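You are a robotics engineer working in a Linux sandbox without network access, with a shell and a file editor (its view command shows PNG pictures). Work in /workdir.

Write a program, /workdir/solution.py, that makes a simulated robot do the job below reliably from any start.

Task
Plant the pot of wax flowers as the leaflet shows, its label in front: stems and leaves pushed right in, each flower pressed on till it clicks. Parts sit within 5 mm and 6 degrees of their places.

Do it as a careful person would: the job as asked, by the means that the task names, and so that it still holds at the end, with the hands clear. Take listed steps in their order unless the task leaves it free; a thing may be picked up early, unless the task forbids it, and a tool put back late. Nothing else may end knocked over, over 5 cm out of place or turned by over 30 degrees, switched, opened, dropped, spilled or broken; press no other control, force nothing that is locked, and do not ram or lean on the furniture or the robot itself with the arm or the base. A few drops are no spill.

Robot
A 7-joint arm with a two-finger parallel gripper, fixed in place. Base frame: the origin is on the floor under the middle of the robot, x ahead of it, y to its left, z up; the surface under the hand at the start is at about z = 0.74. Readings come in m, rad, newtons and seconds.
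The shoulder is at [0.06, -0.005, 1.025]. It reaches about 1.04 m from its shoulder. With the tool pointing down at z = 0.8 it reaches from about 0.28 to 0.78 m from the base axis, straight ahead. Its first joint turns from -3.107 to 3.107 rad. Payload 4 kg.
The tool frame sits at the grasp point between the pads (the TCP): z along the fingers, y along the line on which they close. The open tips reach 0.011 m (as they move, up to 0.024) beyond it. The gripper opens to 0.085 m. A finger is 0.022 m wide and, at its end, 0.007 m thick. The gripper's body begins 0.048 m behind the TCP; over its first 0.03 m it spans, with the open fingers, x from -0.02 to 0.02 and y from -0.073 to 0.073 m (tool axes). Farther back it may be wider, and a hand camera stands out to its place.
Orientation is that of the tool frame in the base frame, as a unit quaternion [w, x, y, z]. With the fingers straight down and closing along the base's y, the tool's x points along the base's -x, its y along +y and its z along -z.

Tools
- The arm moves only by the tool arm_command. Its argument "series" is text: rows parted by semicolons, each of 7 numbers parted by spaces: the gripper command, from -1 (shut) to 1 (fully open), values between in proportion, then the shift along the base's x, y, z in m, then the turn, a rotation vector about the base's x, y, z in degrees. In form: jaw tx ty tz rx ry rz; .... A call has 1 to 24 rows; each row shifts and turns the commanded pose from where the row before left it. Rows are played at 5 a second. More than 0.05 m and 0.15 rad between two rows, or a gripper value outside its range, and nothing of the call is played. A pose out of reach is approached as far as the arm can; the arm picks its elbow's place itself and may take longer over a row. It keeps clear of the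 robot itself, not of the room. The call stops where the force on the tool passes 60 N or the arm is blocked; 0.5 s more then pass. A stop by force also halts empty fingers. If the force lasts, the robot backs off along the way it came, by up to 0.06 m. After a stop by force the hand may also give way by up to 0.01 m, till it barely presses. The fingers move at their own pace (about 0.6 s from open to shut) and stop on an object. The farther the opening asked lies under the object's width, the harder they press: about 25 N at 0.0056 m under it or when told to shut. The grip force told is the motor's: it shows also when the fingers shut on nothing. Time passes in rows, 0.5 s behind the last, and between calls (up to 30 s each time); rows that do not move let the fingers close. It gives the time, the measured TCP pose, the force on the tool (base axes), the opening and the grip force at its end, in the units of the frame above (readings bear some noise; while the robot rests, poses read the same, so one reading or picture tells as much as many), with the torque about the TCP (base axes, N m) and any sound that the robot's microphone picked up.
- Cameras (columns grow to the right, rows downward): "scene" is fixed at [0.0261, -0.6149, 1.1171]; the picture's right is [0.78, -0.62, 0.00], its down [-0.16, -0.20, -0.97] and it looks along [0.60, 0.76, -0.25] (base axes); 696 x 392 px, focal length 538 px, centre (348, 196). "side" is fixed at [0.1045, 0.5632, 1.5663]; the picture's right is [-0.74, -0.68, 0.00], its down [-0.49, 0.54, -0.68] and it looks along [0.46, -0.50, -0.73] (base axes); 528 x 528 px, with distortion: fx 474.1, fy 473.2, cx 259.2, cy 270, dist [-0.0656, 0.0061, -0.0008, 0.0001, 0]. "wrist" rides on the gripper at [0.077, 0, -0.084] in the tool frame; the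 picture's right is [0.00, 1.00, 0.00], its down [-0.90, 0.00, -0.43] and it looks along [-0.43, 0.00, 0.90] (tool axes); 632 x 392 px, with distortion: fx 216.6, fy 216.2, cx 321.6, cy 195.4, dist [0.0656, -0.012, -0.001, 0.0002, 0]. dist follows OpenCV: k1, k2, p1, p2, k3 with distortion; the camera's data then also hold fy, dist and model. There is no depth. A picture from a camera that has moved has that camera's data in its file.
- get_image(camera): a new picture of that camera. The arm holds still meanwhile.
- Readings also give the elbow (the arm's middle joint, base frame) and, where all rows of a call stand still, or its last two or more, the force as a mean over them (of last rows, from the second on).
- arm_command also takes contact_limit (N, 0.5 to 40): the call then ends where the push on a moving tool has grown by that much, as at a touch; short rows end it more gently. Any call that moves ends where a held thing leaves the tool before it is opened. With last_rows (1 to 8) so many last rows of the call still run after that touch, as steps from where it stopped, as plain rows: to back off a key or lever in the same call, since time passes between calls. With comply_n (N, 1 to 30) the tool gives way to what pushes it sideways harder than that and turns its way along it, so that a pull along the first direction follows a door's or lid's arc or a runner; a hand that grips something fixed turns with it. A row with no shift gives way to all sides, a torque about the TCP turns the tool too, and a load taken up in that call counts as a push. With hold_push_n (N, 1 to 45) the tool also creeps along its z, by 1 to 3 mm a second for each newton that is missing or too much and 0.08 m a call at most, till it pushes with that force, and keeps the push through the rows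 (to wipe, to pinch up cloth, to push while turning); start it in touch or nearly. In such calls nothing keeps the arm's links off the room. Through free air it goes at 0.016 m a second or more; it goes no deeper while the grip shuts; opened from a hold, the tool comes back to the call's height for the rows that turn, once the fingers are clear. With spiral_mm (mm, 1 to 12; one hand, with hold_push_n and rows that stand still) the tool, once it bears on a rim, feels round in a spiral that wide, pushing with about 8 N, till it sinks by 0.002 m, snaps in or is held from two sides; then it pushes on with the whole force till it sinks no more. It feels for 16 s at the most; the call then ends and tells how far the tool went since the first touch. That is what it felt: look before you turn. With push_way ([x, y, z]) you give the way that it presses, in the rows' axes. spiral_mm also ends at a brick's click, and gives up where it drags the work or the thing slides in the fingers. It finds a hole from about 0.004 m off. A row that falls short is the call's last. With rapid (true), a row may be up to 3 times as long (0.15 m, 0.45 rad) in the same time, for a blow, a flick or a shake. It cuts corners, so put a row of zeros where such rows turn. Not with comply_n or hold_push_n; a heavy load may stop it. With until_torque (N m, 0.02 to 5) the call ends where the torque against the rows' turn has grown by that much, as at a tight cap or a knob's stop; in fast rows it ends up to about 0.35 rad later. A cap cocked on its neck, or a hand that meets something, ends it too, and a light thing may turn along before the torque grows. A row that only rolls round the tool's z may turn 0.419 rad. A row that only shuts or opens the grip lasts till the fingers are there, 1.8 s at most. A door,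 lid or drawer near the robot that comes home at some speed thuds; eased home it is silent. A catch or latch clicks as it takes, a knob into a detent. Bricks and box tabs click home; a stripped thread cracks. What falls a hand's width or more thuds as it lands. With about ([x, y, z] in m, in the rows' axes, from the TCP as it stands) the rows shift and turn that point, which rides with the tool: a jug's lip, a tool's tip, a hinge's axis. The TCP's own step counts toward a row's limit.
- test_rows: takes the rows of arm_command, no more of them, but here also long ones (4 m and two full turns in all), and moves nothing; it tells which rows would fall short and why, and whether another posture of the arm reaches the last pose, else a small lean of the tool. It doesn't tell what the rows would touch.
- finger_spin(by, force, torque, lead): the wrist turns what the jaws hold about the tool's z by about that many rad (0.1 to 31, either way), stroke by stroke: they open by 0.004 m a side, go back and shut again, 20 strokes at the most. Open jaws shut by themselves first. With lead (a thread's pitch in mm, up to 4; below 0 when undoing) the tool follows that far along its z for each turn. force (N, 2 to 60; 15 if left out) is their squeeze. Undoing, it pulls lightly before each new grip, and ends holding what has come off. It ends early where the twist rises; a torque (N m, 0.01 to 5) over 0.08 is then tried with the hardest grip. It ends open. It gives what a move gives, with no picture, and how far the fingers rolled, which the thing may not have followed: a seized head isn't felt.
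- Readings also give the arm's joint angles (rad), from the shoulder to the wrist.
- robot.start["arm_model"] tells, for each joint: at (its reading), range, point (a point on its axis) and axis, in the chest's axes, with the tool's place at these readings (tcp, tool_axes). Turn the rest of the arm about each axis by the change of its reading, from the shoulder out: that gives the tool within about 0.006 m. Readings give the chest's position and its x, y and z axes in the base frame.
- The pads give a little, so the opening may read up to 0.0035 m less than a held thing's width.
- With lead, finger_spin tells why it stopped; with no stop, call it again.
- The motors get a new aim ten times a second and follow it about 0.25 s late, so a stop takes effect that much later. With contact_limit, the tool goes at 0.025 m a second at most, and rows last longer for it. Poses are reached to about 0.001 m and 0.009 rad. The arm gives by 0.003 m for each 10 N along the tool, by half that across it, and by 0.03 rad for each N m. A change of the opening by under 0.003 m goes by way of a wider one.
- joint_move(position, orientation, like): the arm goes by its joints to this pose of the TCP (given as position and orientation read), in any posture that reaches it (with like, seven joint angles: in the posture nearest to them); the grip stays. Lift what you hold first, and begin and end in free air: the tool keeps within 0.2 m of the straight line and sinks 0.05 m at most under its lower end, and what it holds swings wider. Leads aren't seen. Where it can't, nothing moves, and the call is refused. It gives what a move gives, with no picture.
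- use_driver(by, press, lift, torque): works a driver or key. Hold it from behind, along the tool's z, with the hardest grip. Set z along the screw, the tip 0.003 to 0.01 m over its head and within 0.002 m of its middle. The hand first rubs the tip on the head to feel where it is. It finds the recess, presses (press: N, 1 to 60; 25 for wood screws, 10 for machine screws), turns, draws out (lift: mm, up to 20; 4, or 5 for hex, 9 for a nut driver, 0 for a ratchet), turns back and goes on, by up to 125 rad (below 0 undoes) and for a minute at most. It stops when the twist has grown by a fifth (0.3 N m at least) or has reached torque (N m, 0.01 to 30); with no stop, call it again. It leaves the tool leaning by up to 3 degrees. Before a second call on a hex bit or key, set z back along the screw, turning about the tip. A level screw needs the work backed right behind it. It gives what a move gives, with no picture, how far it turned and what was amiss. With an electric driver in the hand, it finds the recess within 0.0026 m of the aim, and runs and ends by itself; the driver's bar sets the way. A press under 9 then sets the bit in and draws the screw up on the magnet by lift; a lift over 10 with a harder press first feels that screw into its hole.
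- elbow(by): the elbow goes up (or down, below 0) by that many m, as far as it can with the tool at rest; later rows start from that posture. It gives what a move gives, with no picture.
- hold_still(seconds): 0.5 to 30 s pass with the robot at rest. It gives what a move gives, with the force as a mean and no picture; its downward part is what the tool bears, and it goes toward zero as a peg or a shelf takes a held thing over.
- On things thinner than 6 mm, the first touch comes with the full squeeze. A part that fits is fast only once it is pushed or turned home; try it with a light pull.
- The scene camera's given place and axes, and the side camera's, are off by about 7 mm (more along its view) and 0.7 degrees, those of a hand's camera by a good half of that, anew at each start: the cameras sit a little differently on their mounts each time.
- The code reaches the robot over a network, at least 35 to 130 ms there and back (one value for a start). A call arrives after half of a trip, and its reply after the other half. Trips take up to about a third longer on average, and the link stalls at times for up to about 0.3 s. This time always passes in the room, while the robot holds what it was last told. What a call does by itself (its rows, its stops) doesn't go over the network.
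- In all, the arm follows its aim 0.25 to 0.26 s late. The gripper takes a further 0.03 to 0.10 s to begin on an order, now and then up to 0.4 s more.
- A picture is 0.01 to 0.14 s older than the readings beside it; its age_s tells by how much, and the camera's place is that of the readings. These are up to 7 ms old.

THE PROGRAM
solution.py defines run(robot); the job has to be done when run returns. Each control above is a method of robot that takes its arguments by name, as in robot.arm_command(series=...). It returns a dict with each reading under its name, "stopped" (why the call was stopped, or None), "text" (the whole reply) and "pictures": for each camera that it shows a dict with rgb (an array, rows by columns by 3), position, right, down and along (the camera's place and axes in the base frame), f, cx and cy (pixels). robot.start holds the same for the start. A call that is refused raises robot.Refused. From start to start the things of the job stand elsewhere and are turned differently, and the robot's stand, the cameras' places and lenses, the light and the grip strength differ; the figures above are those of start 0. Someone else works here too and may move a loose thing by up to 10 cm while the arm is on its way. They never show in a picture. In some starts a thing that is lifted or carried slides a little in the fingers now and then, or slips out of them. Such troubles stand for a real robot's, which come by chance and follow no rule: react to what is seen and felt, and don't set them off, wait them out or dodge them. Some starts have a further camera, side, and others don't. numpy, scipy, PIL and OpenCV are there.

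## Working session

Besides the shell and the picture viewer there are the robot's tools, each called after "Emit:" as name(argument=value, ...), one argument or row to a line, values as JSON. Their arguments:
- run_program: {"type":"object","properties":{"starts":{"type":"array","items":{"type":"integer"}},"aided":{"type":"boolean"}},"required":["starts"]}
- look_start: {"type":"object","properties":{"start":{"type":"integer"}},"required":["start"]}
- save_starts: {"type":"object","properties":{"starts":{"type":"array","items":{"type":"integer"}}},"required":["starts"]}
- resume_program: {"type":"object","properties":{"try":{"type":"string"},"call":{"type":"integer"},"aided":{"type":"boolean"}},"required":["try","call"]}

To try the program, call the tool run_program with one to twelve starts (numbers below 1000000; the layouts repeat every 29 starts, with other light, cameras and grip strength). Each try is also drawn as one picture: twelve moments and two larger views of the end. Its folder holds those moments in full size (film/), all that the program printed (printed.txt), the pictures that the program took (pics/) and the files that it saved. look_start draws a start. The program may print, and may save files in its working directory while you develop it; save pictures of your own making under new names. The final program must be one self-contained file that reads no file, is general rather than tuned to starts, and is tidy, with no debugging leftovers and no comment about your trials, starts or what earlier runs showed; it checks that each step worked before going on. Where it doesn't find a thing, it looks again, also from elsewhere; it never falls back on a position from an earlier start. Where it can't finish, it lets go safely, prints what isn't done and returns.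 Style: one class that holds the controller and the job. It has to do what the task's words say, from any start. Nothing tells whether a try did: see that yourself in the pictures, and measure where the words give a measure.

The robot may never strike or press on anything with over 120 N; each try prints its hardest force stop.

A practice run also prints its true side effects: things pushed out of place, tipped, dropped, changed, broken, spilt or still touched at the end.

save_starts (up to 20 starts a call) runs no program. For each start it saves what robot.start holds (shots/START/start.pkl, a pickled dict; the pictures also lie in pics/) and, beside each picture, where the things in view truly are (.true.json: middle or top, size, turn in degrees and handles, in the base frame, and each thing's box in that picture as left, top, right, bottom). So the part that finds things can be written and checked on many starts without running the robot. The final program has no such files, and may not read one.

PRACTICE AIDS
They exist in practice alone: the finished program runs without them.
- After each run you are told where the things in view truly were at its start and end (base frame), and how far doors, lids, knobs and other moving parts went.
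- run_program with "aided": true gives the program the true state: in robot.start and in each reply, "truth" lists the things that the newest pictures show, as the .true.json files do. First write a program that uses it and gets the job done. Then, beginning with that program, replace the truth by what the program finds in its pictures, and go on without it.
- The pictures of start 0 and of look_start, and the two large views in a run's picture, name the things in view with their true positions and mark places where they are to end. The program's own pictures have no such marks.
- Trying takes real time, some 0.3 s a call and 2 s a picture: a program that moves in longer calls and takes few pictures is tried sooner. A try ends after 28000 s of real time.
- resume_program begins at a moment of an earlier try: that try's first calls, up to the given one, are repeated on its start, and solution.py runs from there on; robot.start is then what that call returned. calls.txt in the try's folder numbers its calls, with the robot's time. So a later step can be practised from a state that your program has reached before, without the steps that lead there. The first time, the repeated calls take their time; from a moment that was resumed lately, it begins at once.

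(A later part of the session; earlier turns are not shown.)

```bash
cd /workdir && ls dev pics shots/0 2>/dev/null | head -120; cat start0/pics/000_scene.json | head -c 600
```

```text
dev:
aid1.py
aid2.py
aid3.py
aid4.py
am0.py
at.py
ba0.py
base.py
cl0.py
close.py
clumsy.py
col0.py
data.py
e1.py
e10.py
e11.py
e12.py
e13.py
e2.py
e3.py
e4.py
e5.py
e6.py
e7.py
e8.py
e9.py
final_037.py
final_045.py
harness.py
heads.py
kin.py
lf.sh
lint.py
mkstate.py
off.py
resume.py
resume2.py
rp.py
shape.py
show.py
sm.sh
sm2.sh
state_029_start16_96.pkl
state_041_start2018_142.pkl
state_041_start2020_208.pkl
t1.py
t2.py
t3.py
t4.py
t5.py
t6.py
t_ik.py
tp.py

pics:
a.png
b.png
c.png

shots/0:
pics
start.pkl
{"position": [0.0261, -0.6149, 1.1171], "right": [0.7814, -0.6241, 0.0], "down": [-0.1561, -0.1955, -0.9682], "along": [0.6042, 0.7565, -0.2501], "f": 538.5, "cx": 348.0, "cy": 196.0, "age_s": 0.04}
```

```bash
cd /workdir && grep -n "contact_limit\|hold_push_n\|push(" dev/aid*.py dev/e*.py dev/base.py | cut -c1-190 | head -50; for r in 004_start0 005_start0 006_start0 007_start0 008_start0; do echo == $r; head -c 1500 runs/$r/printed.txt; done
```

```text
dev/aid1.py:82:            s.settle(place+UP*0.008,R); s.slide(place-UP*0.004,R,step=0.003,contact_limit=3)
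dev/aid1.py:83:            n=int(abs(amount)/0.17)+1; s.command([np.zeros(6)]*4+[np.r_[0,0,0,0,0,amount/n]]*n,hold_push_n=22); log(' F',s.state['ft_force'],s.state['wrist_torque'],'q7',q[6],
dev/aid1.py:95:            else: s.settle(p+UP*0.008,R); s.slide(p-UP*0.004,R,step=0.003,contact_limit=2.5); log('  touch',(s.tcp-p)*1000)
dev/aid1.py:113:        s.slide(p+a*(0.015 if k=='leaf' else -0.004),R,step=0.004,contact_limit=4); log('  in',(frame(a,f.across).T@(s.tcp-p)*1000).round(1),s.state['ft_force'],bool(s.state[
dev/aid1.py:136:        s.slide(p,R,step=0.005,contact_limit=4); log('  down',bool(s.state['stopped'])); s.grip(0); log('  pinch',s.state['width'],s.state['ft_force']); s.check('leaf',name)
dev/aid1.py:137:        p,R=s.tool_pose(o.hold,foot,a,e.across); s.slide(p,R); s.check('leaf',name); s.slide(p-a*0.018,R,step=0.003,contact_limit=3); log('  push',(s.tcp-p)@a*1000)
dev/e10.py:19:    s.go(g-a*0.014,R,step=0.005,contact_limit=3); s.say('in'); print(R.T@(s.p-g)*1000,(s.p-g)@a); s.pic('m2'); s.pic('m2s','side'); lf(s,'in')
dev/e10.py:23:    g,R=pose(28); jm2(s,g+a*0.05,R); s.pic('n0'); s.fine(g+a*0.03,R); s.pic('n1'); s.go(g,R,step=0.01,contact_limit=4); s.say('down'); s.pic('n2')
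dev/e10.py:25:    g,R=pose(0); s.go(g,R); s.say('spun'); lf(s,'spun'); s.go(g-a*0.01,R,step=0.003,contact_limit=4); s.say('push'); print((s.p-g)@a); lf(s,'push'); s.pic('n4')
dev/e11.py:23:        jm2(s,g+[0,0,0.04],R); s.fine(g+[0,0,0.009],R); s.go(g-[0,0,0.004],R,step=0.003,contact_limit=3); print('touch',np.round((s.p-g)*1000,1))
dev/e11.py:25:        n=int(np.ceil(abs(ang)/10)); k=dict(hold_push_n=push) if push else {}
dev/e12.py:82:            s.settle(place+UP*0.008,R); s.slide(place-UP*0.004,R,step=0.003,contact_limit=3)
dev/e12.py:83:            n=int(abs(amount)/0.17)+1; s.command([np.zeros(6)]*4+[np.r_[0,0,0,0,0,amount/n]]*n,hold_push_n=22); log(' F',s.state['ft_force'],s.state['wrist_torque'],'q7',q[6],s
dev/e12.py:95:            else: s.settle(p+UP*0.008,R); s.slide(p-UP*0.004,R,step=0.003,contact_limit=2.5); log('  touch',(s.tcp-p)*1000)
dev/e12.py:113:        s.slide(p+a*(0.015 if k=='leaf' else -0.004),R,step=0.004,contact_limit=4); log('  in',(frame(a,f.across).T@(s.tcp-p)*1000).round(1),s.state['ft_force'],bool(s.state['
dev/e12.py:136:        s.slide(p,R,step=0.005,contact_limit=4); log('  down',bool(s.state['stopped'])); s.grip(0); log('  pinch',s.state['width'],s.state['ft_force']); s.check('leaf',name)
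dev/e12.py:137:        p,R=s.tool_pose(o.hold,foot,a,e.across); s.slide(p,R); s.check('leaf',name); s.slide(p-a*0.018,R,step=0.003,contact_limit=3); log('  push',(s.tcp-p)@a*1000)
dev/e12.py:178:            s.slide(s.tcp-UP*0.015,step=0.002,contact_limit=F); log(F,s.tcp-g,s.state['ft_force'],s.state['stopped'] and s.state['stopped'][:40]); s.look('x')
dev/e12.py:179:        s.slide(s.tcp+UP*0.015,step=0.002,contact_limit=3); log('pull',s.tcp-g,s.state['ft_force'],s.state['stopped'],[t for t in s.look('x') if 'long' in t['name']]); return
dev/e2.py:29:    s.go(p-[0,0,0.06],R,step=0.005,contact_limit=5); s.say('touch')
dev/e3.py:21:    s.go(p-[0,0,0.06],R,step=0.005,contact_limit=4); s.say('touch')
dev/e4.py:6:    s.go(p-[0,0,0.06],R,step=0.005,contact_limit=4); s.say('touch')
dev/e4.py:8:        s.cmd([[s.jaw,0,0,0,0,0,3]]*10,hold_push_n=8); s.say('turn')
dev/e4.py:11:    s.cmd([[s.jaw,-0.005,0,0,0,0,0]]*14,hold_push_n=8); s.say('pull')
dev/e7.py:11:    s.go(g+[0,0,0.03],R); s.fine(g+[0,0,0.005],R); s.pic('a4'); s.go(g-[0,0,0.036],R,step=0.005,contact_limit=6); s.say('in'); print((s.p-g)*1000)
dev/e7.py:15:    s.jm(g+[0,0,0.2],R); s.fine(g+[0,0,0.015],R); s.pic('l0'); s.go(g-[0,0,0.004],R,step=0.003,contact_limit=3); s.say('touch'); print((s.p-g)*1000)
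dev/e7.py:28:    s.jm(g+a*0.05,R); s.fine(g+a*0.005,R); s.pic('m1'); s.go(g-a*0.036,R,step=0.005,contact_limit=6); s.say('in'); print(R.T@(s.p-g)*1000); s.pic('m2')
dev/e8.py:8:    s.cmd([[s.jaw,0,0,0,0,0,0]]*3,hold_push_n=6,spiral_mm=5,push_way=[0,0,-1]); s.say('spiral'); print(s.snd(),(s.p-p0)*1000); lf(s,'b'); s.pic('l4')
dev/e8.py:9:    s.go(np.r_[s.p[:2],p0[2]-0.026],step=0.005,contact_limit=5); s.say('in'); print((s.p-p0)*1000); lf(s,'c')
dev/e8.py:15:    s.jm(g+a*0.05,R); s.fine(g+a*0.005,R); s.pic('m1'); lf(s,'g'); s.go(g-a*0.036,R,step=0.005,contact_limit=6); s.say('in'); print(R.T@(s.p-g)*1000); s.pic('m2')
dev/e9.py:19:    s.go(g-a*0.02,R,step=0.005,contact_limit=3); s.say('in'); print(R.T@(s.p-g)*1000,(s.p-g)@a); s.pic('m2'); s.pic('m2s','side'); lf(s,'in')
dev/e9.py:23:    g,R=pose(-68); jm2(s,g+a*0.05,R); s.pic('n0'); s.fine(g+a*0.03,R); s.pic('n1'); s.go(g,R,step=0.01,contact_limit=4); s.say('down'); s.pic('n2')
dev/e9.py:25:    g,R=pose(0); s.go(g,R); s.say('spun'); lf(s,'spun'); s.go(g-a*0.01,R,step=0.003,contact_limit=4); s.say('push'); print((s.p-g)@a); lf(s,'push'); s.pic('n4')
dev/e9.py:33:        h=g+R@off; s.fine(h+a*0.006,R); s.go(h-a*0.016,R,step=0.005,contact_limit=5); print(off,np.round(R.T@(s.p-g)*1000,1),s.last['ft_force']); lf(s,'  ','short')
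== 004_start0
[{'name': 'clay flower pot', 'centre': [0.576, 0.153, 0.777], 'size': [0.12, 0.117, 0.075], 'yaw': -96.0, 'tilt': 0, 'foot_top_z': [0.74, 0.815]}, {'name': 'short stem', 'centre': [0.621, 0.352, 0.789], 'size': [0.013, 0.013, 0.086], 'yaw': -95.0, 'tilt': 0, 'foot_top_z': [0.746, 0.832]}, {'name': 'short stem', 'centre': [0.617, 0.303, 0.789], 'size': [0.013, 0.013, 0.086], 'yaw': -95.0, 'tilt': 0, 'foot_top_z': [0.746, 0.832]}, {'name': 'medium stem', 'centre': [0.679, 0.372, 0.806], 'size': [0.013, 0.013, 0.121], 'yaw': -95.0, 'tilt': 0, 'foot_top_z': [0.746, 0.867]}, {'name': 'medium stem', 'centre': [0.675, 0.322, 0.806], 'size': [0.013, 0.013, 0.121], 'yaw': -95.0, 'tilt': 0, 'foot_top_z': [0.746, 0.867]}, {'name': 'long stem', 'centre': [0.686, 0.422, 0.824], 'size': [0.013, 0.013, 0.156], 'yaw': -95.0, 'tilt': 1, 'foot_top_z': [0.746, 0.902]}, {'name': 'leaf pick', 'centre': [0.654, -0.102, 0.745], 'size': [0.032, 0.01, 0.118], 'yaw': 61.0, 'tilt': 90, 'foot_top_z': [0.74, 0.75]}, {'name': 'leaf pick', 'centre': [0.505, 0.278, 0.745], 'size': [0.032, 0.01, 0.118], 'yaw': -61.0, 'tilt': 90, 'foot_top_z': [0.74, 0.75]}, {'name': 'pink peony head', 'centre': [0.689, -0.192, 0.755], 'size': [0.046, 0.045, 0.03], 'yaw': -148.0, 'tilt': 0, 'foot_top_z': [0.74, 0.77]}, {'name': 'blue blossom head', 'centre': [0.462, -0.034, 0.752], 'size': [0.044, 0.045, 0.024], 'yaw': -27.0, 'tilt': 0, 'foot_top_z': [0.74, 0.764]}, {'name': 'orange succulent head', 'centre': [0.608, -0.008, == 005_start0
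a t 2.7 [-0.6 -4.1  0. ] [-0.33 -0.34  1.33] [0.712, 1.211, 2.11, 1.609, -1.14, 2.049, -3.061]
hold t 3.8 [-0.8 -4.6 -0.3] [-0.06 -0.1   1.33] [0.709, 1.208, 2.105, 1.607, -1.14, 2.049, -3.06]
hold t 4.9 [-0.8 -4.6 -0.4] [-0.06 -0.1   1.33] [0.709, 1.208, 2.105, 1.607, -1.14, 2.049, -3.06]
hold t 6.0 [-0.8 -4.6 -0.3] [-0.06 -0.1   1.33] [0.709, 1.208, 2.105, 1.607, -1.14, 2.049, -3.06]
zero t 6.8 [-0.8 -4.6 -0.3] [-0.06 -0.1   1.33] [0.709, 1.208, 2.105, 1.607, -1.14, 2.049, -3.06]
zero t 7.6 [-0.8 -4.6 -0.3] [-0.06 -0.1   1.33] [0.709, 1.208, 2.105, 1.607, -1.14, 2.049, -3.06]
again t 8.4 [-1.7 -3.9 -0.3] [-0.06 -0.1   1.33] [0.712, 1.208, 2.105, 1.611, -1.138, 2.049, -3.058]
again t 9.2 [-1.7 -3.9 -0.3] [-0.06 -0.1   1.33] [0.71, 1.208, 2.105, 1.611, -1.138, 2.049, -3.058]
again t 10.1 [-2.6 -3.2 -1.5] [-0.06 -0.1   0.82] [0.714, 1.21, 2.107, 1.616, -1.138, 2.049, -3.065]
b t 10.8 [ -52.5 -103.2   48.6] [-0.08 -0.08 30.82] [0.714, 1.21, 2.107, 1.616, -1.138, 2.049, -3.065]
hold t 11.9 [ -52.6 -103.2   48.6] [-0.08 -0.08 30.82] [0.714, 1.21, 2.107, 1.616, -1.138, 2.049, -3.065]
c t 12.8 [ -52.2 -102.3   96.9] [-0.08 -0.57 30.82] [0.719, 1.211, 2.108, 1.627, -1.143, 2.044, -3.063]
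hold t 13.9 [ -52.3 -102.6   96.8] [-0.08 -0.57 30.82] [0.717, 1.211, 2.107, 1.627, -1.143, 2.044, -3.065]
c t 14.7 [ -53.2 -102.1   95.8] [-0.08 -0.57 30.82] [0.721, 1.213, 2.107, 1.632, -1.141, 2.042, -3.063]
v t 18.5 [ 0.8 -0.4 -0.2] [-0.17 -0.24  0.19] [0.902, 1.323, 1.716, 1.428, -1.342, 1.738,== 006_start0
jm 8.2 [-0.83  0.27 -0.01  1.96  0.    0.92  0.14] [-0.806, 0.267, 0.019, 1.958, -0.007, 0.916, 0.155] [ 0.6  0.3 -0.3] [ 0.07 -0.15 -0.03] None
h t 9.3 [ 0.6  0.3 -0.3] [ 0.11 -0.04 -0.03] [-0.806, 0.267, 0.019, 1.957, -0.009, 0.916, 0.155]
jm 19.8 [-0.83  0.27 -0.01  1.96  0.    0.92  1.72] [-0.852, 0.269, -0.038, 1.957, 0.012, 0.916, 1.702] [0.1 0.1 0. ] [-0.1  -0.05 -0.05] None
h t 20.9 [0.2 0.2 0. ] [-0.1  -0.05 -0.2 ] [-0.852, 0.269, -0.038, 1.957, 0.012, 0.916, 1.702]
jm 34.6 [ 0.22  0.38 -0.    1.54  0.    1.23 -0.22] [0.201, 0.38, -0.035, 1.536, 0.017, 1.227, -0.232] [ 0.2  0.2 -0.5] [-0.23  0.    0.34] None
v0 t 38.8 [-0.7  0.5  0.2] [-0.02  0.08 -0.51] [0.552, 0.756, 0.443, 1.414, -0.346, 1.051, -2.145]
v t 39.9 [-1.   0.2  0.5] [ 0.03 -0.02 -0.25] [0.552, 0.754, 0.443, 1.415, -0.346, 1.051, -2.142]
v0 t 42.0 [-0.4 -2.5 -1.2] [ 0.06 -0.26  0.03] [0.705, 0.826, 0.403, 1.4, -0.03, 1.019, -1.792]
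v t 43.1 [-0.2 -2.1 -0.7] [ 0.16 -0.5   0.06] [0.705, 0.824, 0.403, 1.4, -0.031, 1.019, -1.794]
v0 t 45.4 [-0.7  0.1  0.1] [-0.26  0.04 -0.12] [0.223, 0.771, 0.01, 1.325, -0.147, 1.152, -0.852]
v t 46.5 [-0.9  0.4  0.3] [-0.16  0.   -0.13] [0.223, 0.771, 0.009, 1.326, -0.148, 1.15, -0.848]
v0 t 48.8 [0.5 0.9 1.2] [-0.14  0.25  0.09] [0.585, 0.56, 0.239, 2.053, 0.335, 0.143, -0.728]
v t 49.9 [0.5 1.2 0.7] [-0.22  0.36 -0.05] [0.586, 0.562, 0.239, 2.051, 0.333, 0.143, -0.728]
v0 t 52.0 [-0.1 -1.  -0.1] [0.23 0.   0.24] [0.04, 0.731, -0.4, 1.477, 0.309, 0.995, 0.185]
v t 53.1 [-== 007_start0
jm 7.2 [ 0.22  0.38 -0.    1.54  0.    1.23 -0.22] [0.195, 0.38, -0.04, 1.536, 0.021, 1.227, -0.239] [ 0.  -0.1 -0.3] [-0.34  0.    0.11] None
jm 12.9 [ 0.29  0.64 -0.    1.36  0.    1.14 -1.96] [0.312, 0.644, 0.047, 1.358, -0.033, 1.143, -1.939] [-0.4 -0.2 -0.1] [ 0.01  0.16 -0.16] None
STOP stopped in row 11: the force on the tool changed by as much as was asked; the commanded pose now lies on the row's line, as far along as the tool got
touch t 17.9 p [0.5757, 0.1553, 0.8287] F [-0.8, -0.7, 0.6] T [0.02, 0.02, 0.02] w 0.051 g 0.2 stopped in row 11: the force on the tool changed by as much as was asked; the commanded pose now lies on the row's line, as far along as the tool got []
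turn t 20.6 p [0.576, 0.1553, 0.8315] F [0.0, 1.8, 4.1] T [0.09, 0.03, -0.12] w 0.0517 g 1.2 None []
turn t 22.4 p [0.5749, 0.1549, 0.831] F [-2.7, 2.7, 3.2] T [0.05, 0.03, -0.1] w 0.0517 g 1.3 None []
turn t 24.2 p [0.5774, 0.1542, 0.8299] F [1.3, 1.3, -0.3] T [0.0, -0.02, 0.0] w 0.051 g 0.0 None []
== 008_start0
jm 2.4 [ 0.29  0.64 -0.    1.36  0.    1.14 -1.96] [0.307, 0.642, 0.028, 1.363, -0.014, 1.136, -1.957] [-0.5  0.5 -0.2] [-0.25 -0.07 -0.16] None
STOP stopped in row 11: the force on the tool changed by as much as was asked; the commanded pose now lies on the row's line, as far along as the tool got
touch t 7.1 p [0.5765, 0.1541, 0.8286] F [0.2, -0.4, 1.1] T [0.01, 0.03, 0.0] w 0.0512 g 0.3 stopped in row 11: the force on the tool changed by as much as was asked; the commanded pose now lies on the row's line, as far along as the tool got []
turn t 9.7 p [0.5771, 0.1559, 0.8285] F [-1.0, 2.6, 8.3] T [-0.01, -0.09, -0.19] w 0.0514 g 0.6 None []
turn t 12.3 p [0.5759, 0.1556, 0.8286] F [-3.3, 0.9, 9.1] T [-0.01, 0.05, -0.21] w 0.0514 g 1.0 None []
turn t 14.9 p [0.5778, 0.1543, 0.8285] F [-0.6, 0.2, 8.8] T [-0.01, 0.12, -0.11] w 0.0519 g 1.7 None []
turn t 17.5 p [0.5785, 0.1567, 0.8283] F [1.2, 3.9, 9.0] T [0.04, 0.08, -0.24] w 0.0519 g 3.0 None []
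time_s: 17.5
position: [0.5785, 0.1567, 0.8283]
orientation: [-0.001, 0.979, 0.204, 0.004]
ft_force: [1.2, 3.9, 9.0]
wrist_torque: [0.04, 0.08, -0.24]
width: 0.0519
gripper_force: 3.0
joint angles: [0.026, 0.82, -0.471, 1.452, 0.417, 0.962, -0.197]
elbow: [0.3671, 0.0033, 1.3139]
joints allow a turn about the tool's z of: [3.84, -3.665]
chest position: [-0.0001, -0.0001, 1.0247]
chest axes: [[1.0, 0.0, 0.0001], [0.0, 1.0, 0.0], [-0.0001, 0.0, 1.0]]
pull t 21.1 p [0.5091, 0.1543, 0.8283] F [2.7, 0.1, 7.9] T [-0.08, 0.04, 0.01] w 0.0515
```

```bash
cd /workdir; ls; wc -l src/*.py solution.py; cat mk.sh final.sh; cat src/e_job.py
```

```text
__pycache__
dev
final.sh
mk.sh
mont.py
pics
runs
shots
solution.py
src
start0
tr.py
   228 src/a_head.py
   155 src/b_arm.py
   278 src/c_plan.py
   792 src/d_see.py
   423 src/e_job.py
  1861 solution.py
  3737 total
#!/bin/bash
cd /workdir; cat src/a_head.py src/b_arm.py src/c_plan.py src/d_see.py src/e_job.py dev/harness.py > solution.py; python -m py_compile solution.py; python -m pyflakes solution.py 2>/dev/null | head
#!/bin/bash
cd /workdir; (cat src/a_head.py src/b_arm.py; echo; cat src/c_plan.py src/d_see.py src/e_job.py | grep -v '^ *self\.debug('; printf '\n\ndef run(robot):\n    Florist(robot).work()\n') | cat -s | python -c "
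import sys,re
s=sys.stdin.read()
s=re.sub(r'\n\n(def |class )',r'\n\n\n\1',s)
open('solution.py','w').write(s)"
python -m py_compile solution.py; python -m pyflakes solution.py 2>/dev/null; awk 'length>120{print FILENAME":"FNR": "length}' solution.py | wc -l; wc -l solution.py

    # ------------------------------------------------------------------ handling

    def rise(self, height, way=None):
        """Backs out along a straight line, also when a first try is cut short."""
        goal = self.tcp + (self.way_out if way is None else way) * height
        if not self.slide(goal, step=0.015):
            self.slide(goal, step=0.015)

    def check_grip(self):
        if self.state["width"] < 0.4 * WIDTH[family(self.held.kind)]:
            kind, self.held, self.stale = self.held.kind, None, True
            raise Setback(f"the {kind} is not in the hand")

    def pick(self, part, way):
        """Takes a loose part, looking at it again all the way down."""
        self.grip(way.opening)
        self.travel(way.joints)
        self.fumbles.append(way.joints)
        for back in (0.035, 0.008):
            self.track(part)
            taken = self.skewed(part, way.hold.at, way.skew)
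            place, axes = self.tool_pose(way.hold, taken.foot, taken.axis, way.across)
            self.settle(place + UP * back, axes, within=0.002 if back > 0.01 else 0.0012)
        for force in (2.5, 4):
            self.slide(place - UP * 0.003 * (part.axis[2] < 0.9), axes, step=0.003, contact_limit=force)
            if self.tcp[2] - place[2] < 0.005:
                break
        else:
            part.steady, part.views = False, []
            raise Setback(f"the fingers met something above the {part.kind}")
        self.track(part, strict=False)
        taken = self.skewed(part, way.hold.at, way.skew)
        hold = SimpleNamespace(kind=part.kind, at=way.hold.at, axis=unit(taken.axis @ self.axes * [1, 0, 1]),
                               foot=(taken.foot - self.tcp) @ self.axes * [1, 0, 1])
        self.grip(0.0)
        self.loose, self.held = [other for other in self.loose if other is not part], hold
        self.check_grip()
        hold.view, hold.first_axis = self.look(), hold.axis
        if part.kind == "leaf":
            self.fit_rod(hold.view, sliding=True, swinging=False)
        self.rise(0.075, part.axis if self.sunk(part) else UP)
        self.check_grip()
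        self.fumbles.pop()

    def press(self, place, axes, way, force, beyond=0.004):
        """Pushes along -way toward a pose till it meets that force; tells how far short it is."""
        self.slide(place - way * beyond, axes, step=0.004, contact_limit=force)
        self.check_grip()
        return (self.tcp - place) @ way

    def set_down(self, rest):
        """Lays the held part on the table."""
        hold = self.held
        way = self.easiest(self.reaches(hold, rest.foot, rest.axis, self.obstacles()))
        self.travel(way.joints)
        self.check_grip()
        place, axes = self.tool_pose(hold, rest.foot, rest.axis, way.across)
        self.slide(place + UP * 0.02, axes, step=0.01, contact_limit=3)
        for force in (2, 4, 6):
            if self.press(place, axes, UP, force, beyond=0.012) < 0.003:
                break
        self.held = None
        self.grip(max(TAKING[family(hold.kind)], self.state["width"] + 0.012))
        self.loose.append(loose_part(hold.kind, rest.foot, rest.axis))
        self.rise(0.075)

    def put_away(self):
        """Lays down a part that could not be fitted; a stem or leaf as flat as the hold allows."""
        self.check_grip()
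        kind, things = self.held.kind, self.obstacles()
        name = next(step[1] for step in STEPS if step[0] == kind and step not in self.planted)
        usual = 0.0 if family(kind) == "head" else 90 * DEG
        rests = list(islice(self.resting_places(loose_part(kind, self.tcp, UP), name, usual), 15))
        for tilt, rest in product((0, 15, 30, 45), rests):
            rest = loose_part(kind, rest.foot, unit(rest.axis + UP * np.tan(tilt * DEG)))
            if self.reaches(self.held, rest.foot, rest.axis, things):
                self.stale |= tilt > 0
                return self.set_down(rest)
        raise Setback(f"there is no place to lay the {kind} down")

    def move_aside(self, part, way, rest):
        self.pick(part, way)
        self.set_down(rest)

    def drag(self, part):
        """Draws a part into the open that the fingers cannot get round, with their tips pressed on it."""
        things, load = self.obstacles(part), self.spheres(part.kind, part.foot, part.axis)
        along = BLADE_AT if part.kind == "leaf" else GRIP_AT[part.kind]

        def top():
            return part.foot + part.axis * along + UP * RESTING[family(part.kind)]

        def freedom(shift):
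            rooms = [(cdist(load[:, :3] + shift * share, things[:, :3]) - load[:, 3:]).min() for share in (0.2, 1)]
            return 3 * rooms[0] + min(rooms[1], 0.06) - np.linalg.norm(self.bare - top() - shift, axis=1).min()

        shift, ways = max(circle(np.zeros(3), UP, 0.05, 16), key=freedom), []
        for lean, across, wrist in product((0.0, 0.45, 1.0), circle(np.zeros(3), UP, 1.0, 24), (1, -1)):
            axes = frame(-UP - unit(shift) * lean, across)
            back = UP * 0.011 * abs(axes[2, 0]) - axes[:, 2] * self.finger_reach(0.002)
            joints = self.inverse(top() + back + UP * 0.05, axes, wrist)
            room = min(self.clearance(top() + back + step, axes, 0.002, things, tips=False)
                       for step in (UP * 0.05, UP * 0.02, 0 * UP, shift / 2, shift))
            if joints is not None and room > 0:
                cost = 4 * max(0, 1 - room / 0.01) + lean
                ways.append(SimpleNamespace(cost=cost, joints=joints, axes=axes, back=back))
        self.stale = True
        way = self.easiest(ways)
        self.grip(0.002)
        self.travel(way.joints)
        self.track(part)
        self.settle(top() + way.back + UP * 0.012, way.axes)
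        if not self.slide(top() + way.back - UP * 0.012, way.axes, step=0.003, contact_limit=3):
            self.command([np.zeros(6)] * 4 + [np.r_[shift, 0, 0, 0] / 12] * 12, hold_push_n=6, push_way=[0, 0, -1])
        self.rise(0.075)

    def observe(self):
        """Measures the pot and the hold again; gives the view."""
        view = self.look()
        self.check_grip()
        self.track_pot(view)
        self.track_hold(view)
        return view

    def hover(self, name):
        """Brings the held part over its seat, first high enough to see whether the pot is still there."""
        self.travel(self.lifted(self.easiest(self.fittings(self.held, name)).joints, 0.06))
        self.observe()
        way = self.easiest(self.fittings(self.held, name))
        self.travel(way.joints)
        self.way_out = self.socket(name)[1]
        return way

    def insert(self, name):
        """Sets the held stem or leaf into its socket and lets go."""
        kind = self.held.kind
        way = self.hover(name)
        short, beyond, within = (LEAF_SHORT, 0.0, 0.004) if kind == "leaf" else (0.0, 0.004, 0.008)
        for miss in ROD_NUDGES:
            for gap in (0.015, 0.005):
                self.observe()
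                foot, axis = self.seat(kind, name)
                place, axes = self.tool_pose(self.held, foot, axis, way.across)
                place += frame(axis, way.across) @ miss
                self.settle(place + axis * (SOCKET_DEPTH + gap), axes, within=0.002 if gap > 0.005 else 0.0009)
            if any(self.press(place + axis * short, axes, axis, force, beyond) < within for force in (3, 5)):
                break
            self.slide(place + axis * (SOCKET_DEPTH + 0.02), axes, step=0.01)
        else:
            raise Setback(f"the {kind} did not find its socket")
        if short:
            self.track_pot(self.look())
        elif self.press(place, axes, axis, 8, beyond=0.01) < -0.008:
            raise Setback(f"the {kind} did not meet the bottom of its socket")
        self.held = None
        self.grip(LEAVING[family(kind)])
        if short:
            self.leave_leaf(axis)
        self.rise(way.back - short)

    def leave_leaf(self, axis):
        """Draws the open fingers from under a leaf's blade, square to its stalk, so that they do not lift it out."""
        back, things = -self.axes[:, 2], self.obstacles()
        ways = [unit(back - axis * (back @ axis) * share) for share in (1.0, 0.7, 0.4)]
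        ways = [way for way in ways if self.clearance(self.tcp + way * 0.025, self.axes, self.opening, things) > 0.005]
        self.rise(0.025, ways[0] if ways else back)
        self.rise(0.025, back)

    def snap_on(self, place, axes, axis):
        """Presses the held head down; tells whether it clicked. One that sticks is let go to right itself."""
        clicks = self.clicks
        for force in (4, 6, 8, 14):
            if abs(self.press(place, axes, axis, force, beyond=0.008)) > 0.003 or self.clicks > clicks:
                break
            if force in (6, 8):
                self.grip(LEAVING["head"])
                self.grip(0.0)
        return self.clicks > clicks

    def crown(self, name, views):
        """Presses the held head onto its stem, which these views show, till it clicks; then lets go."""
        kind = self.held.kind
        way = self.hover(name)
        for miss in HEAD_NUDGES:
            views.append(self.observe())
            foot, axis = self.seat(kind, name)
            place, axes = self.tool_pose(self.held, self.stem_top(views, name) - axis * PEG, axis, way.across)
            place += frame(axis, way.across) @ miss
            self.settle(place + axis * (PEG + 0.005), axes, within=0.0009)
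            if self.snap_on(place, axes, axis):
                break
            views = []
            self.slide(place + axis * way.back, axes, step=0.01)
        else:
            raise Setback(f"the {kind} did not click")
        place, axes = self.tool_pose(self.held, foot, axis, way.across)
        self.slide(place + axis * ((self.tcp - place) @ axis), axes)
        self.held = None
        self.grip(LEAVING["head"])
        self.rise(way.back)

    def square(self, name):
        """Tells whether a leaf is home and faces the front. If not, pinches its blade, turns it and pushes it in."""
        normal, proud = self.measure_blade(name)
        foot, axis = self.seat("leaf", name)
        front = level(self.pot_yaw - np.pi / 2)
        normal = normal * np.sign(normal @ front)
        error = np.arctan2(np.cross(normal, front) @ axis, normal @ front)
        self.debug("blade error", name, error / DEG, proud)
        if name in self.pushed and abs(error) < 4 * DEG and proud < 0.003:
            return True
        things, ways = self.obstacles(("leaf", name)), []
        for lean, share, side, above in product((0, 10, 20, -10), (0, 0.25, 0.5), (1, -1), (0.075, 0.045)):
            along = -np.array([np.sin(lean * DEG), 0.0, np.cos(lean * DEG)])
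            hold = SimpleNamespace(kind="leaf", foot=UP * 0.018 - along * 0.104, axis=along)
            opening = 0.02 + 0.022 * abs(np.sin(share * error))
            backs = (0.0, 0.02, 0.04, above)
            first, last = (self.approaches(hold, foot, axis, [side * across], axis, [(back, width) for back in backs],
                                           things, foot + axis * 0.1)
                           for across, width in ((turn(axis * share * error) @ normal, opening), (front, 0.018)))
            for way, end in product(first, last):
                if np.abs(way.joints - end.joints).max() < 2:
                    way.cost += end.cost + 0.02 * abs(lean) + 3 * abs(share * error) - 40 * above
                    way.opening, way.end = opening, end.across
                    ways.append(way)
        way = self.easiest(ways)
        self.grip(way.opening)
        self.travel(way.joints)
        self.way_out = axis
        self.track_pot(self.look())
        foot, axis = self.seat("leaf", name)
        place, axes = self.tool_pose(way.hold, foot, axis, way.across)
        self.settle(place + axis * 0.04, axes)
        self.slide(place, axes, step=0.005, contact_limit=4)
        self.grip(0.0)
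        place, axes = self.tool_pose(way.hold, foot, axis, way.end)
        self.slide(place + axis * ((self.tcp - place) @ axis), axes)
        self.slide(place - axis * 0.018, axes, step=0.003, contact_limit=4)
        self.grip(0.018)
        self.rise(way.back)
        self.pushed.add(name)
        return False

    def beside_pot(self):
        """The obstacles other than the pot."""
        things = self.obstacles()
        outside = np.linalg.norm(things[:, :2] - self.pot[:2], axis=1) > RIM_OUTER
        return things[outside | (things[:, 2] < self.table + 0.012)]

    def move_pot(self, amount, shift):
        """Turns and shifts the empty pot on the table with the fingertips pressed on its soil."""
        self.grip(0.078)
        over, things, ways = UP * (self.finger_reach(self.opening) - SOIL_DEPTH), self.beside_pot(), []
        for side, wrist in product((1, -1), repeat=2):
            axes = frame(-UP, level(self.pot_yaw + side * np.pi / 2))
            joints = self.inverse(self.pot + over + UP * 0.05, axes, wrist)
            room = min(self.clearance(self.pot + over + shift * share, turn(UP * amount * share) @ axes,
                                      self.opening, things) for share in np.linspace(0, 1, 8))
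            if joints is not None and abs(joints[6] + amount) < 2.9 and room > 0:
                ways.append(SimpleNamespace(cost=4 * max(0, 1 - room / 0.02), joints=joints, axes=axes))
        way = self.easiest(ways)
        self.travel(way.joints)
        self.track_pot(self.look())
        self.settle(self.pot + over + UP * 0.008, way.axes)
        self.track_pot(self.look())
        if self.slide(self.pot + over - UP * 0.008, way.axes, step=0.003, contact_limit=3):
            raise Setback("the fingers did not meet the soil")
        count = min(int(max(abs(amount) / 0.14, np.linalg.norm(shift) / 0.005)) + 1, 20)
        self.command([np.zeros(6)] * 4 + [np.r_[shift, UP * amount] / count] * count, hold_push_n=22)
        self.grip(0.085)
        self.rise(0.07)
        self.pot, self.pot_yaw = self.pot + shift, self.pot_yaw + amount
        self.measure_pot()

    # ------------------------------------------------------------------- the job

    def can_shift(self, shift):
        """Whether the pot keeps clear of other things if it is shifted so."""
        things = self.beside_pot()
        radii = things[:, 3] + np.where(things[:, 2] < self.table + 0.012, 0.046, RIM_OUTER)
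        rooms = cdist((self.pot + np.outer(np.linspace(0, 1, 5), shift))[:, :2], things[:, :2]) - radii
        return (rooms >= np.minimum(rooms[0], 0.01)).all()

    def make_room(self):
        """Moves a leaf away from the pot while that is empty and can itself give way; tells whether none is near."""
        for leaf in self.loose:
            middle = leaf.foot + leaf.axis * GRIP_AT["leaf"]
            if leaf.kind == "leaf" and np.linalg.norm((middle - self.pot)[:2]) < 0.13:
                self.make_sure_of(leaf)
                detour = self.plan_detour(leaf, "left")
                shift = max(filter(self.can_shift, circle(np.zeros(3), UP, 0.04, 24)),
                            key=lambda shift: np.linalg.norm(self.pot + shift - middle), default=None)
                cramped = detour is None or detour[0].cost > 3
                if cramped and shift is not None and np.linalg.norm(self.pot - self.home) < 0.02:
                    self.move_pot(0.0, shift)
                elif detour is not None:
                    self.move_aside(leaf, *detour)
                else:
                    continue
                return False
        return True

    def face_label(self):
        """Tells whether the pot is at home and within reach, its label toward the robot; if not, moves it so."""
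        error = wrap(np.arctan2(self.pot[1], self.pot[0]) - np.pi / 2 - self.pot_yaw)
        beyond = max(0.0, np.linalg.norm((self.home - self.shoulder)[:2]) - POT_REACH)
        shift = (self.home - level(self.outward(self.home)) * beyond - self.pot) * [1, 1, 0]
        shift = next(filter(self.can_shift, np.outer([1, 0.75, 0.5, 0], shift)))
        if abs(error) < 6 * DEG and np.linalg.norm(shift) < 0.015:
            return True
        self.move_pot(np.clip(1.06 * error, -110 * DEG, 110 * DEG), shift)
        return False

    def make_sure_of(self, part):
        if not part.steady and not part.views:
            self.inspect(part)

    def choose(self, kind, name):
        """The nearest loose part of this kind that can be fitted from where it lies; if none can, the nearest."""
        parts = sorted((part for part in self.loose if part.kind == kind),
                       key=lambda part: np.linalg.norm(part.foot - self.socket(name)[0]))
        if not parts:
            self.stale = True
            raise Setback(f"the {kind} was not seen")
        for part in parts:
            self.make_sure_of(part)
            way = self.plan(part, name)
            if way is not None:
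                return part, way
        return parts[0], None

    def fit(self, kind, name):
        """Fits a part, or lays it where it can be taken better."""
        head = family(kind) == "head"
        part, way = self.choose(kind, name)
        if way is None:
            detour = self.plan_detour(part, name)
            if detour is None and self.sunk(part):
                self.lose(part, "is out of the hand's reach")
            return self.drag(part) if detour is None else self.move_aside(part, *detour)
        views = self.verify(stem_step(name)) if head else []
        self.pick(part, self.plan(part, name) if head else way)
        if abs(self.state["width"] / WIDTH[family(kind)] - 1) > 0.3:
            raise Setback(f"the {kind} is not held as planned")
        self.track_hold(self.look())
        try:
            self.crown(name, views) if head else self.insert(name)
        except Setback:
            # A stem or leaf that has left the fingers over its socket may have dropped into it.
            over_socket = np.linalg.norm(self.tcp - self.socket(name)[0]) < GRIP_AT[kind] + 0.07
            if head or self.held is not None or not over_socket:
                raise
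            self.rise(0.075)
        self.planted.append((kind, name))
        if kind != "leaf":
            self.verify((kind, name), [self.look()])

    def carry_out(self, kind, name):
        """Works on a step; tells whether it is done."""
        if stem_step(name) not in self.planted:
            self.pushed.discard(name)
            self.fit(*stem_step(name))
        elif (kind, name) not in self.planted:
            self.fit(kind, name)
        return (kind, name) in self.planted and (kind != "leaf" or self.square(name))

    def audit(self):
        """Looks once more whether every flower is in its place."""
        views = self.views_of(self.pot + UP * 0.08, 0.22, ((250, 60), (180, 65), (110, 60), (40, 60)), count=4)
        for step in STEPS:
            if family(step[0]) == "head" and step in self.planted:
                self.verify(step, views)
        return True

    def recover(self):
        """Finds what was lost and empties the hand."""
        if self.pot_lost and self.pot is not None:
            self.place_pot(self.seek_pot())
            self.measure_pot()
        if self.held is not None:
            self.put_away()

    def persist(self, task, *details):
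        """Repeats a task till it tells that it is done, putting right what went wrong; tells whether it was."""
        for _ in range(TRIES):
            try:
                self.recover()
                if self.stale:
                    self.survey()
                if task(*details):
                    return True
            except self.troubles as trouble:
                print(f"Setback: {trouble}.")
                self.debug("setback", trouble)
                if self.tcp[2] < self.table + 0.3:
                    self.rise(0.06)
        return False

    def plant(self):
        """Does the job as far as it can; gives what is left undone."""
        if not (self.persist(self.make_room) or self.pot is not None) or not self.persist(self.face_label):
            return ["the pot is not turned with its label in front", "nothing is planted"]
        for _ in range(2):
            for index, step in enumerate(STEPS):
                if not self.persist(self.carry_out, *step):
                    return [f"{kind} ({name})" for kind, name in STEPS[index:]]
            self.persist(self.audit)
            if len(self.planted) == len(STEPS):
                return []
        return [f"{kind} ({name})" for kind, name in STEPS if (kind, name) not in self.planted]

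    def work(self):
        undone = self.plant()
        for _ in range(3):
            try:
                if self.held is not None:
                    self.put_away()
                self.travel(self.lifted(self.joints, max(0.0, self.table + 0.35 - self.tcp[2])))
                break
            except self.troubles as trouble:
                print(f"Setback: {trouble}.")
        print(f"Not done: {'; '.join(undone)}." if undone else "The pot is planted.")
```

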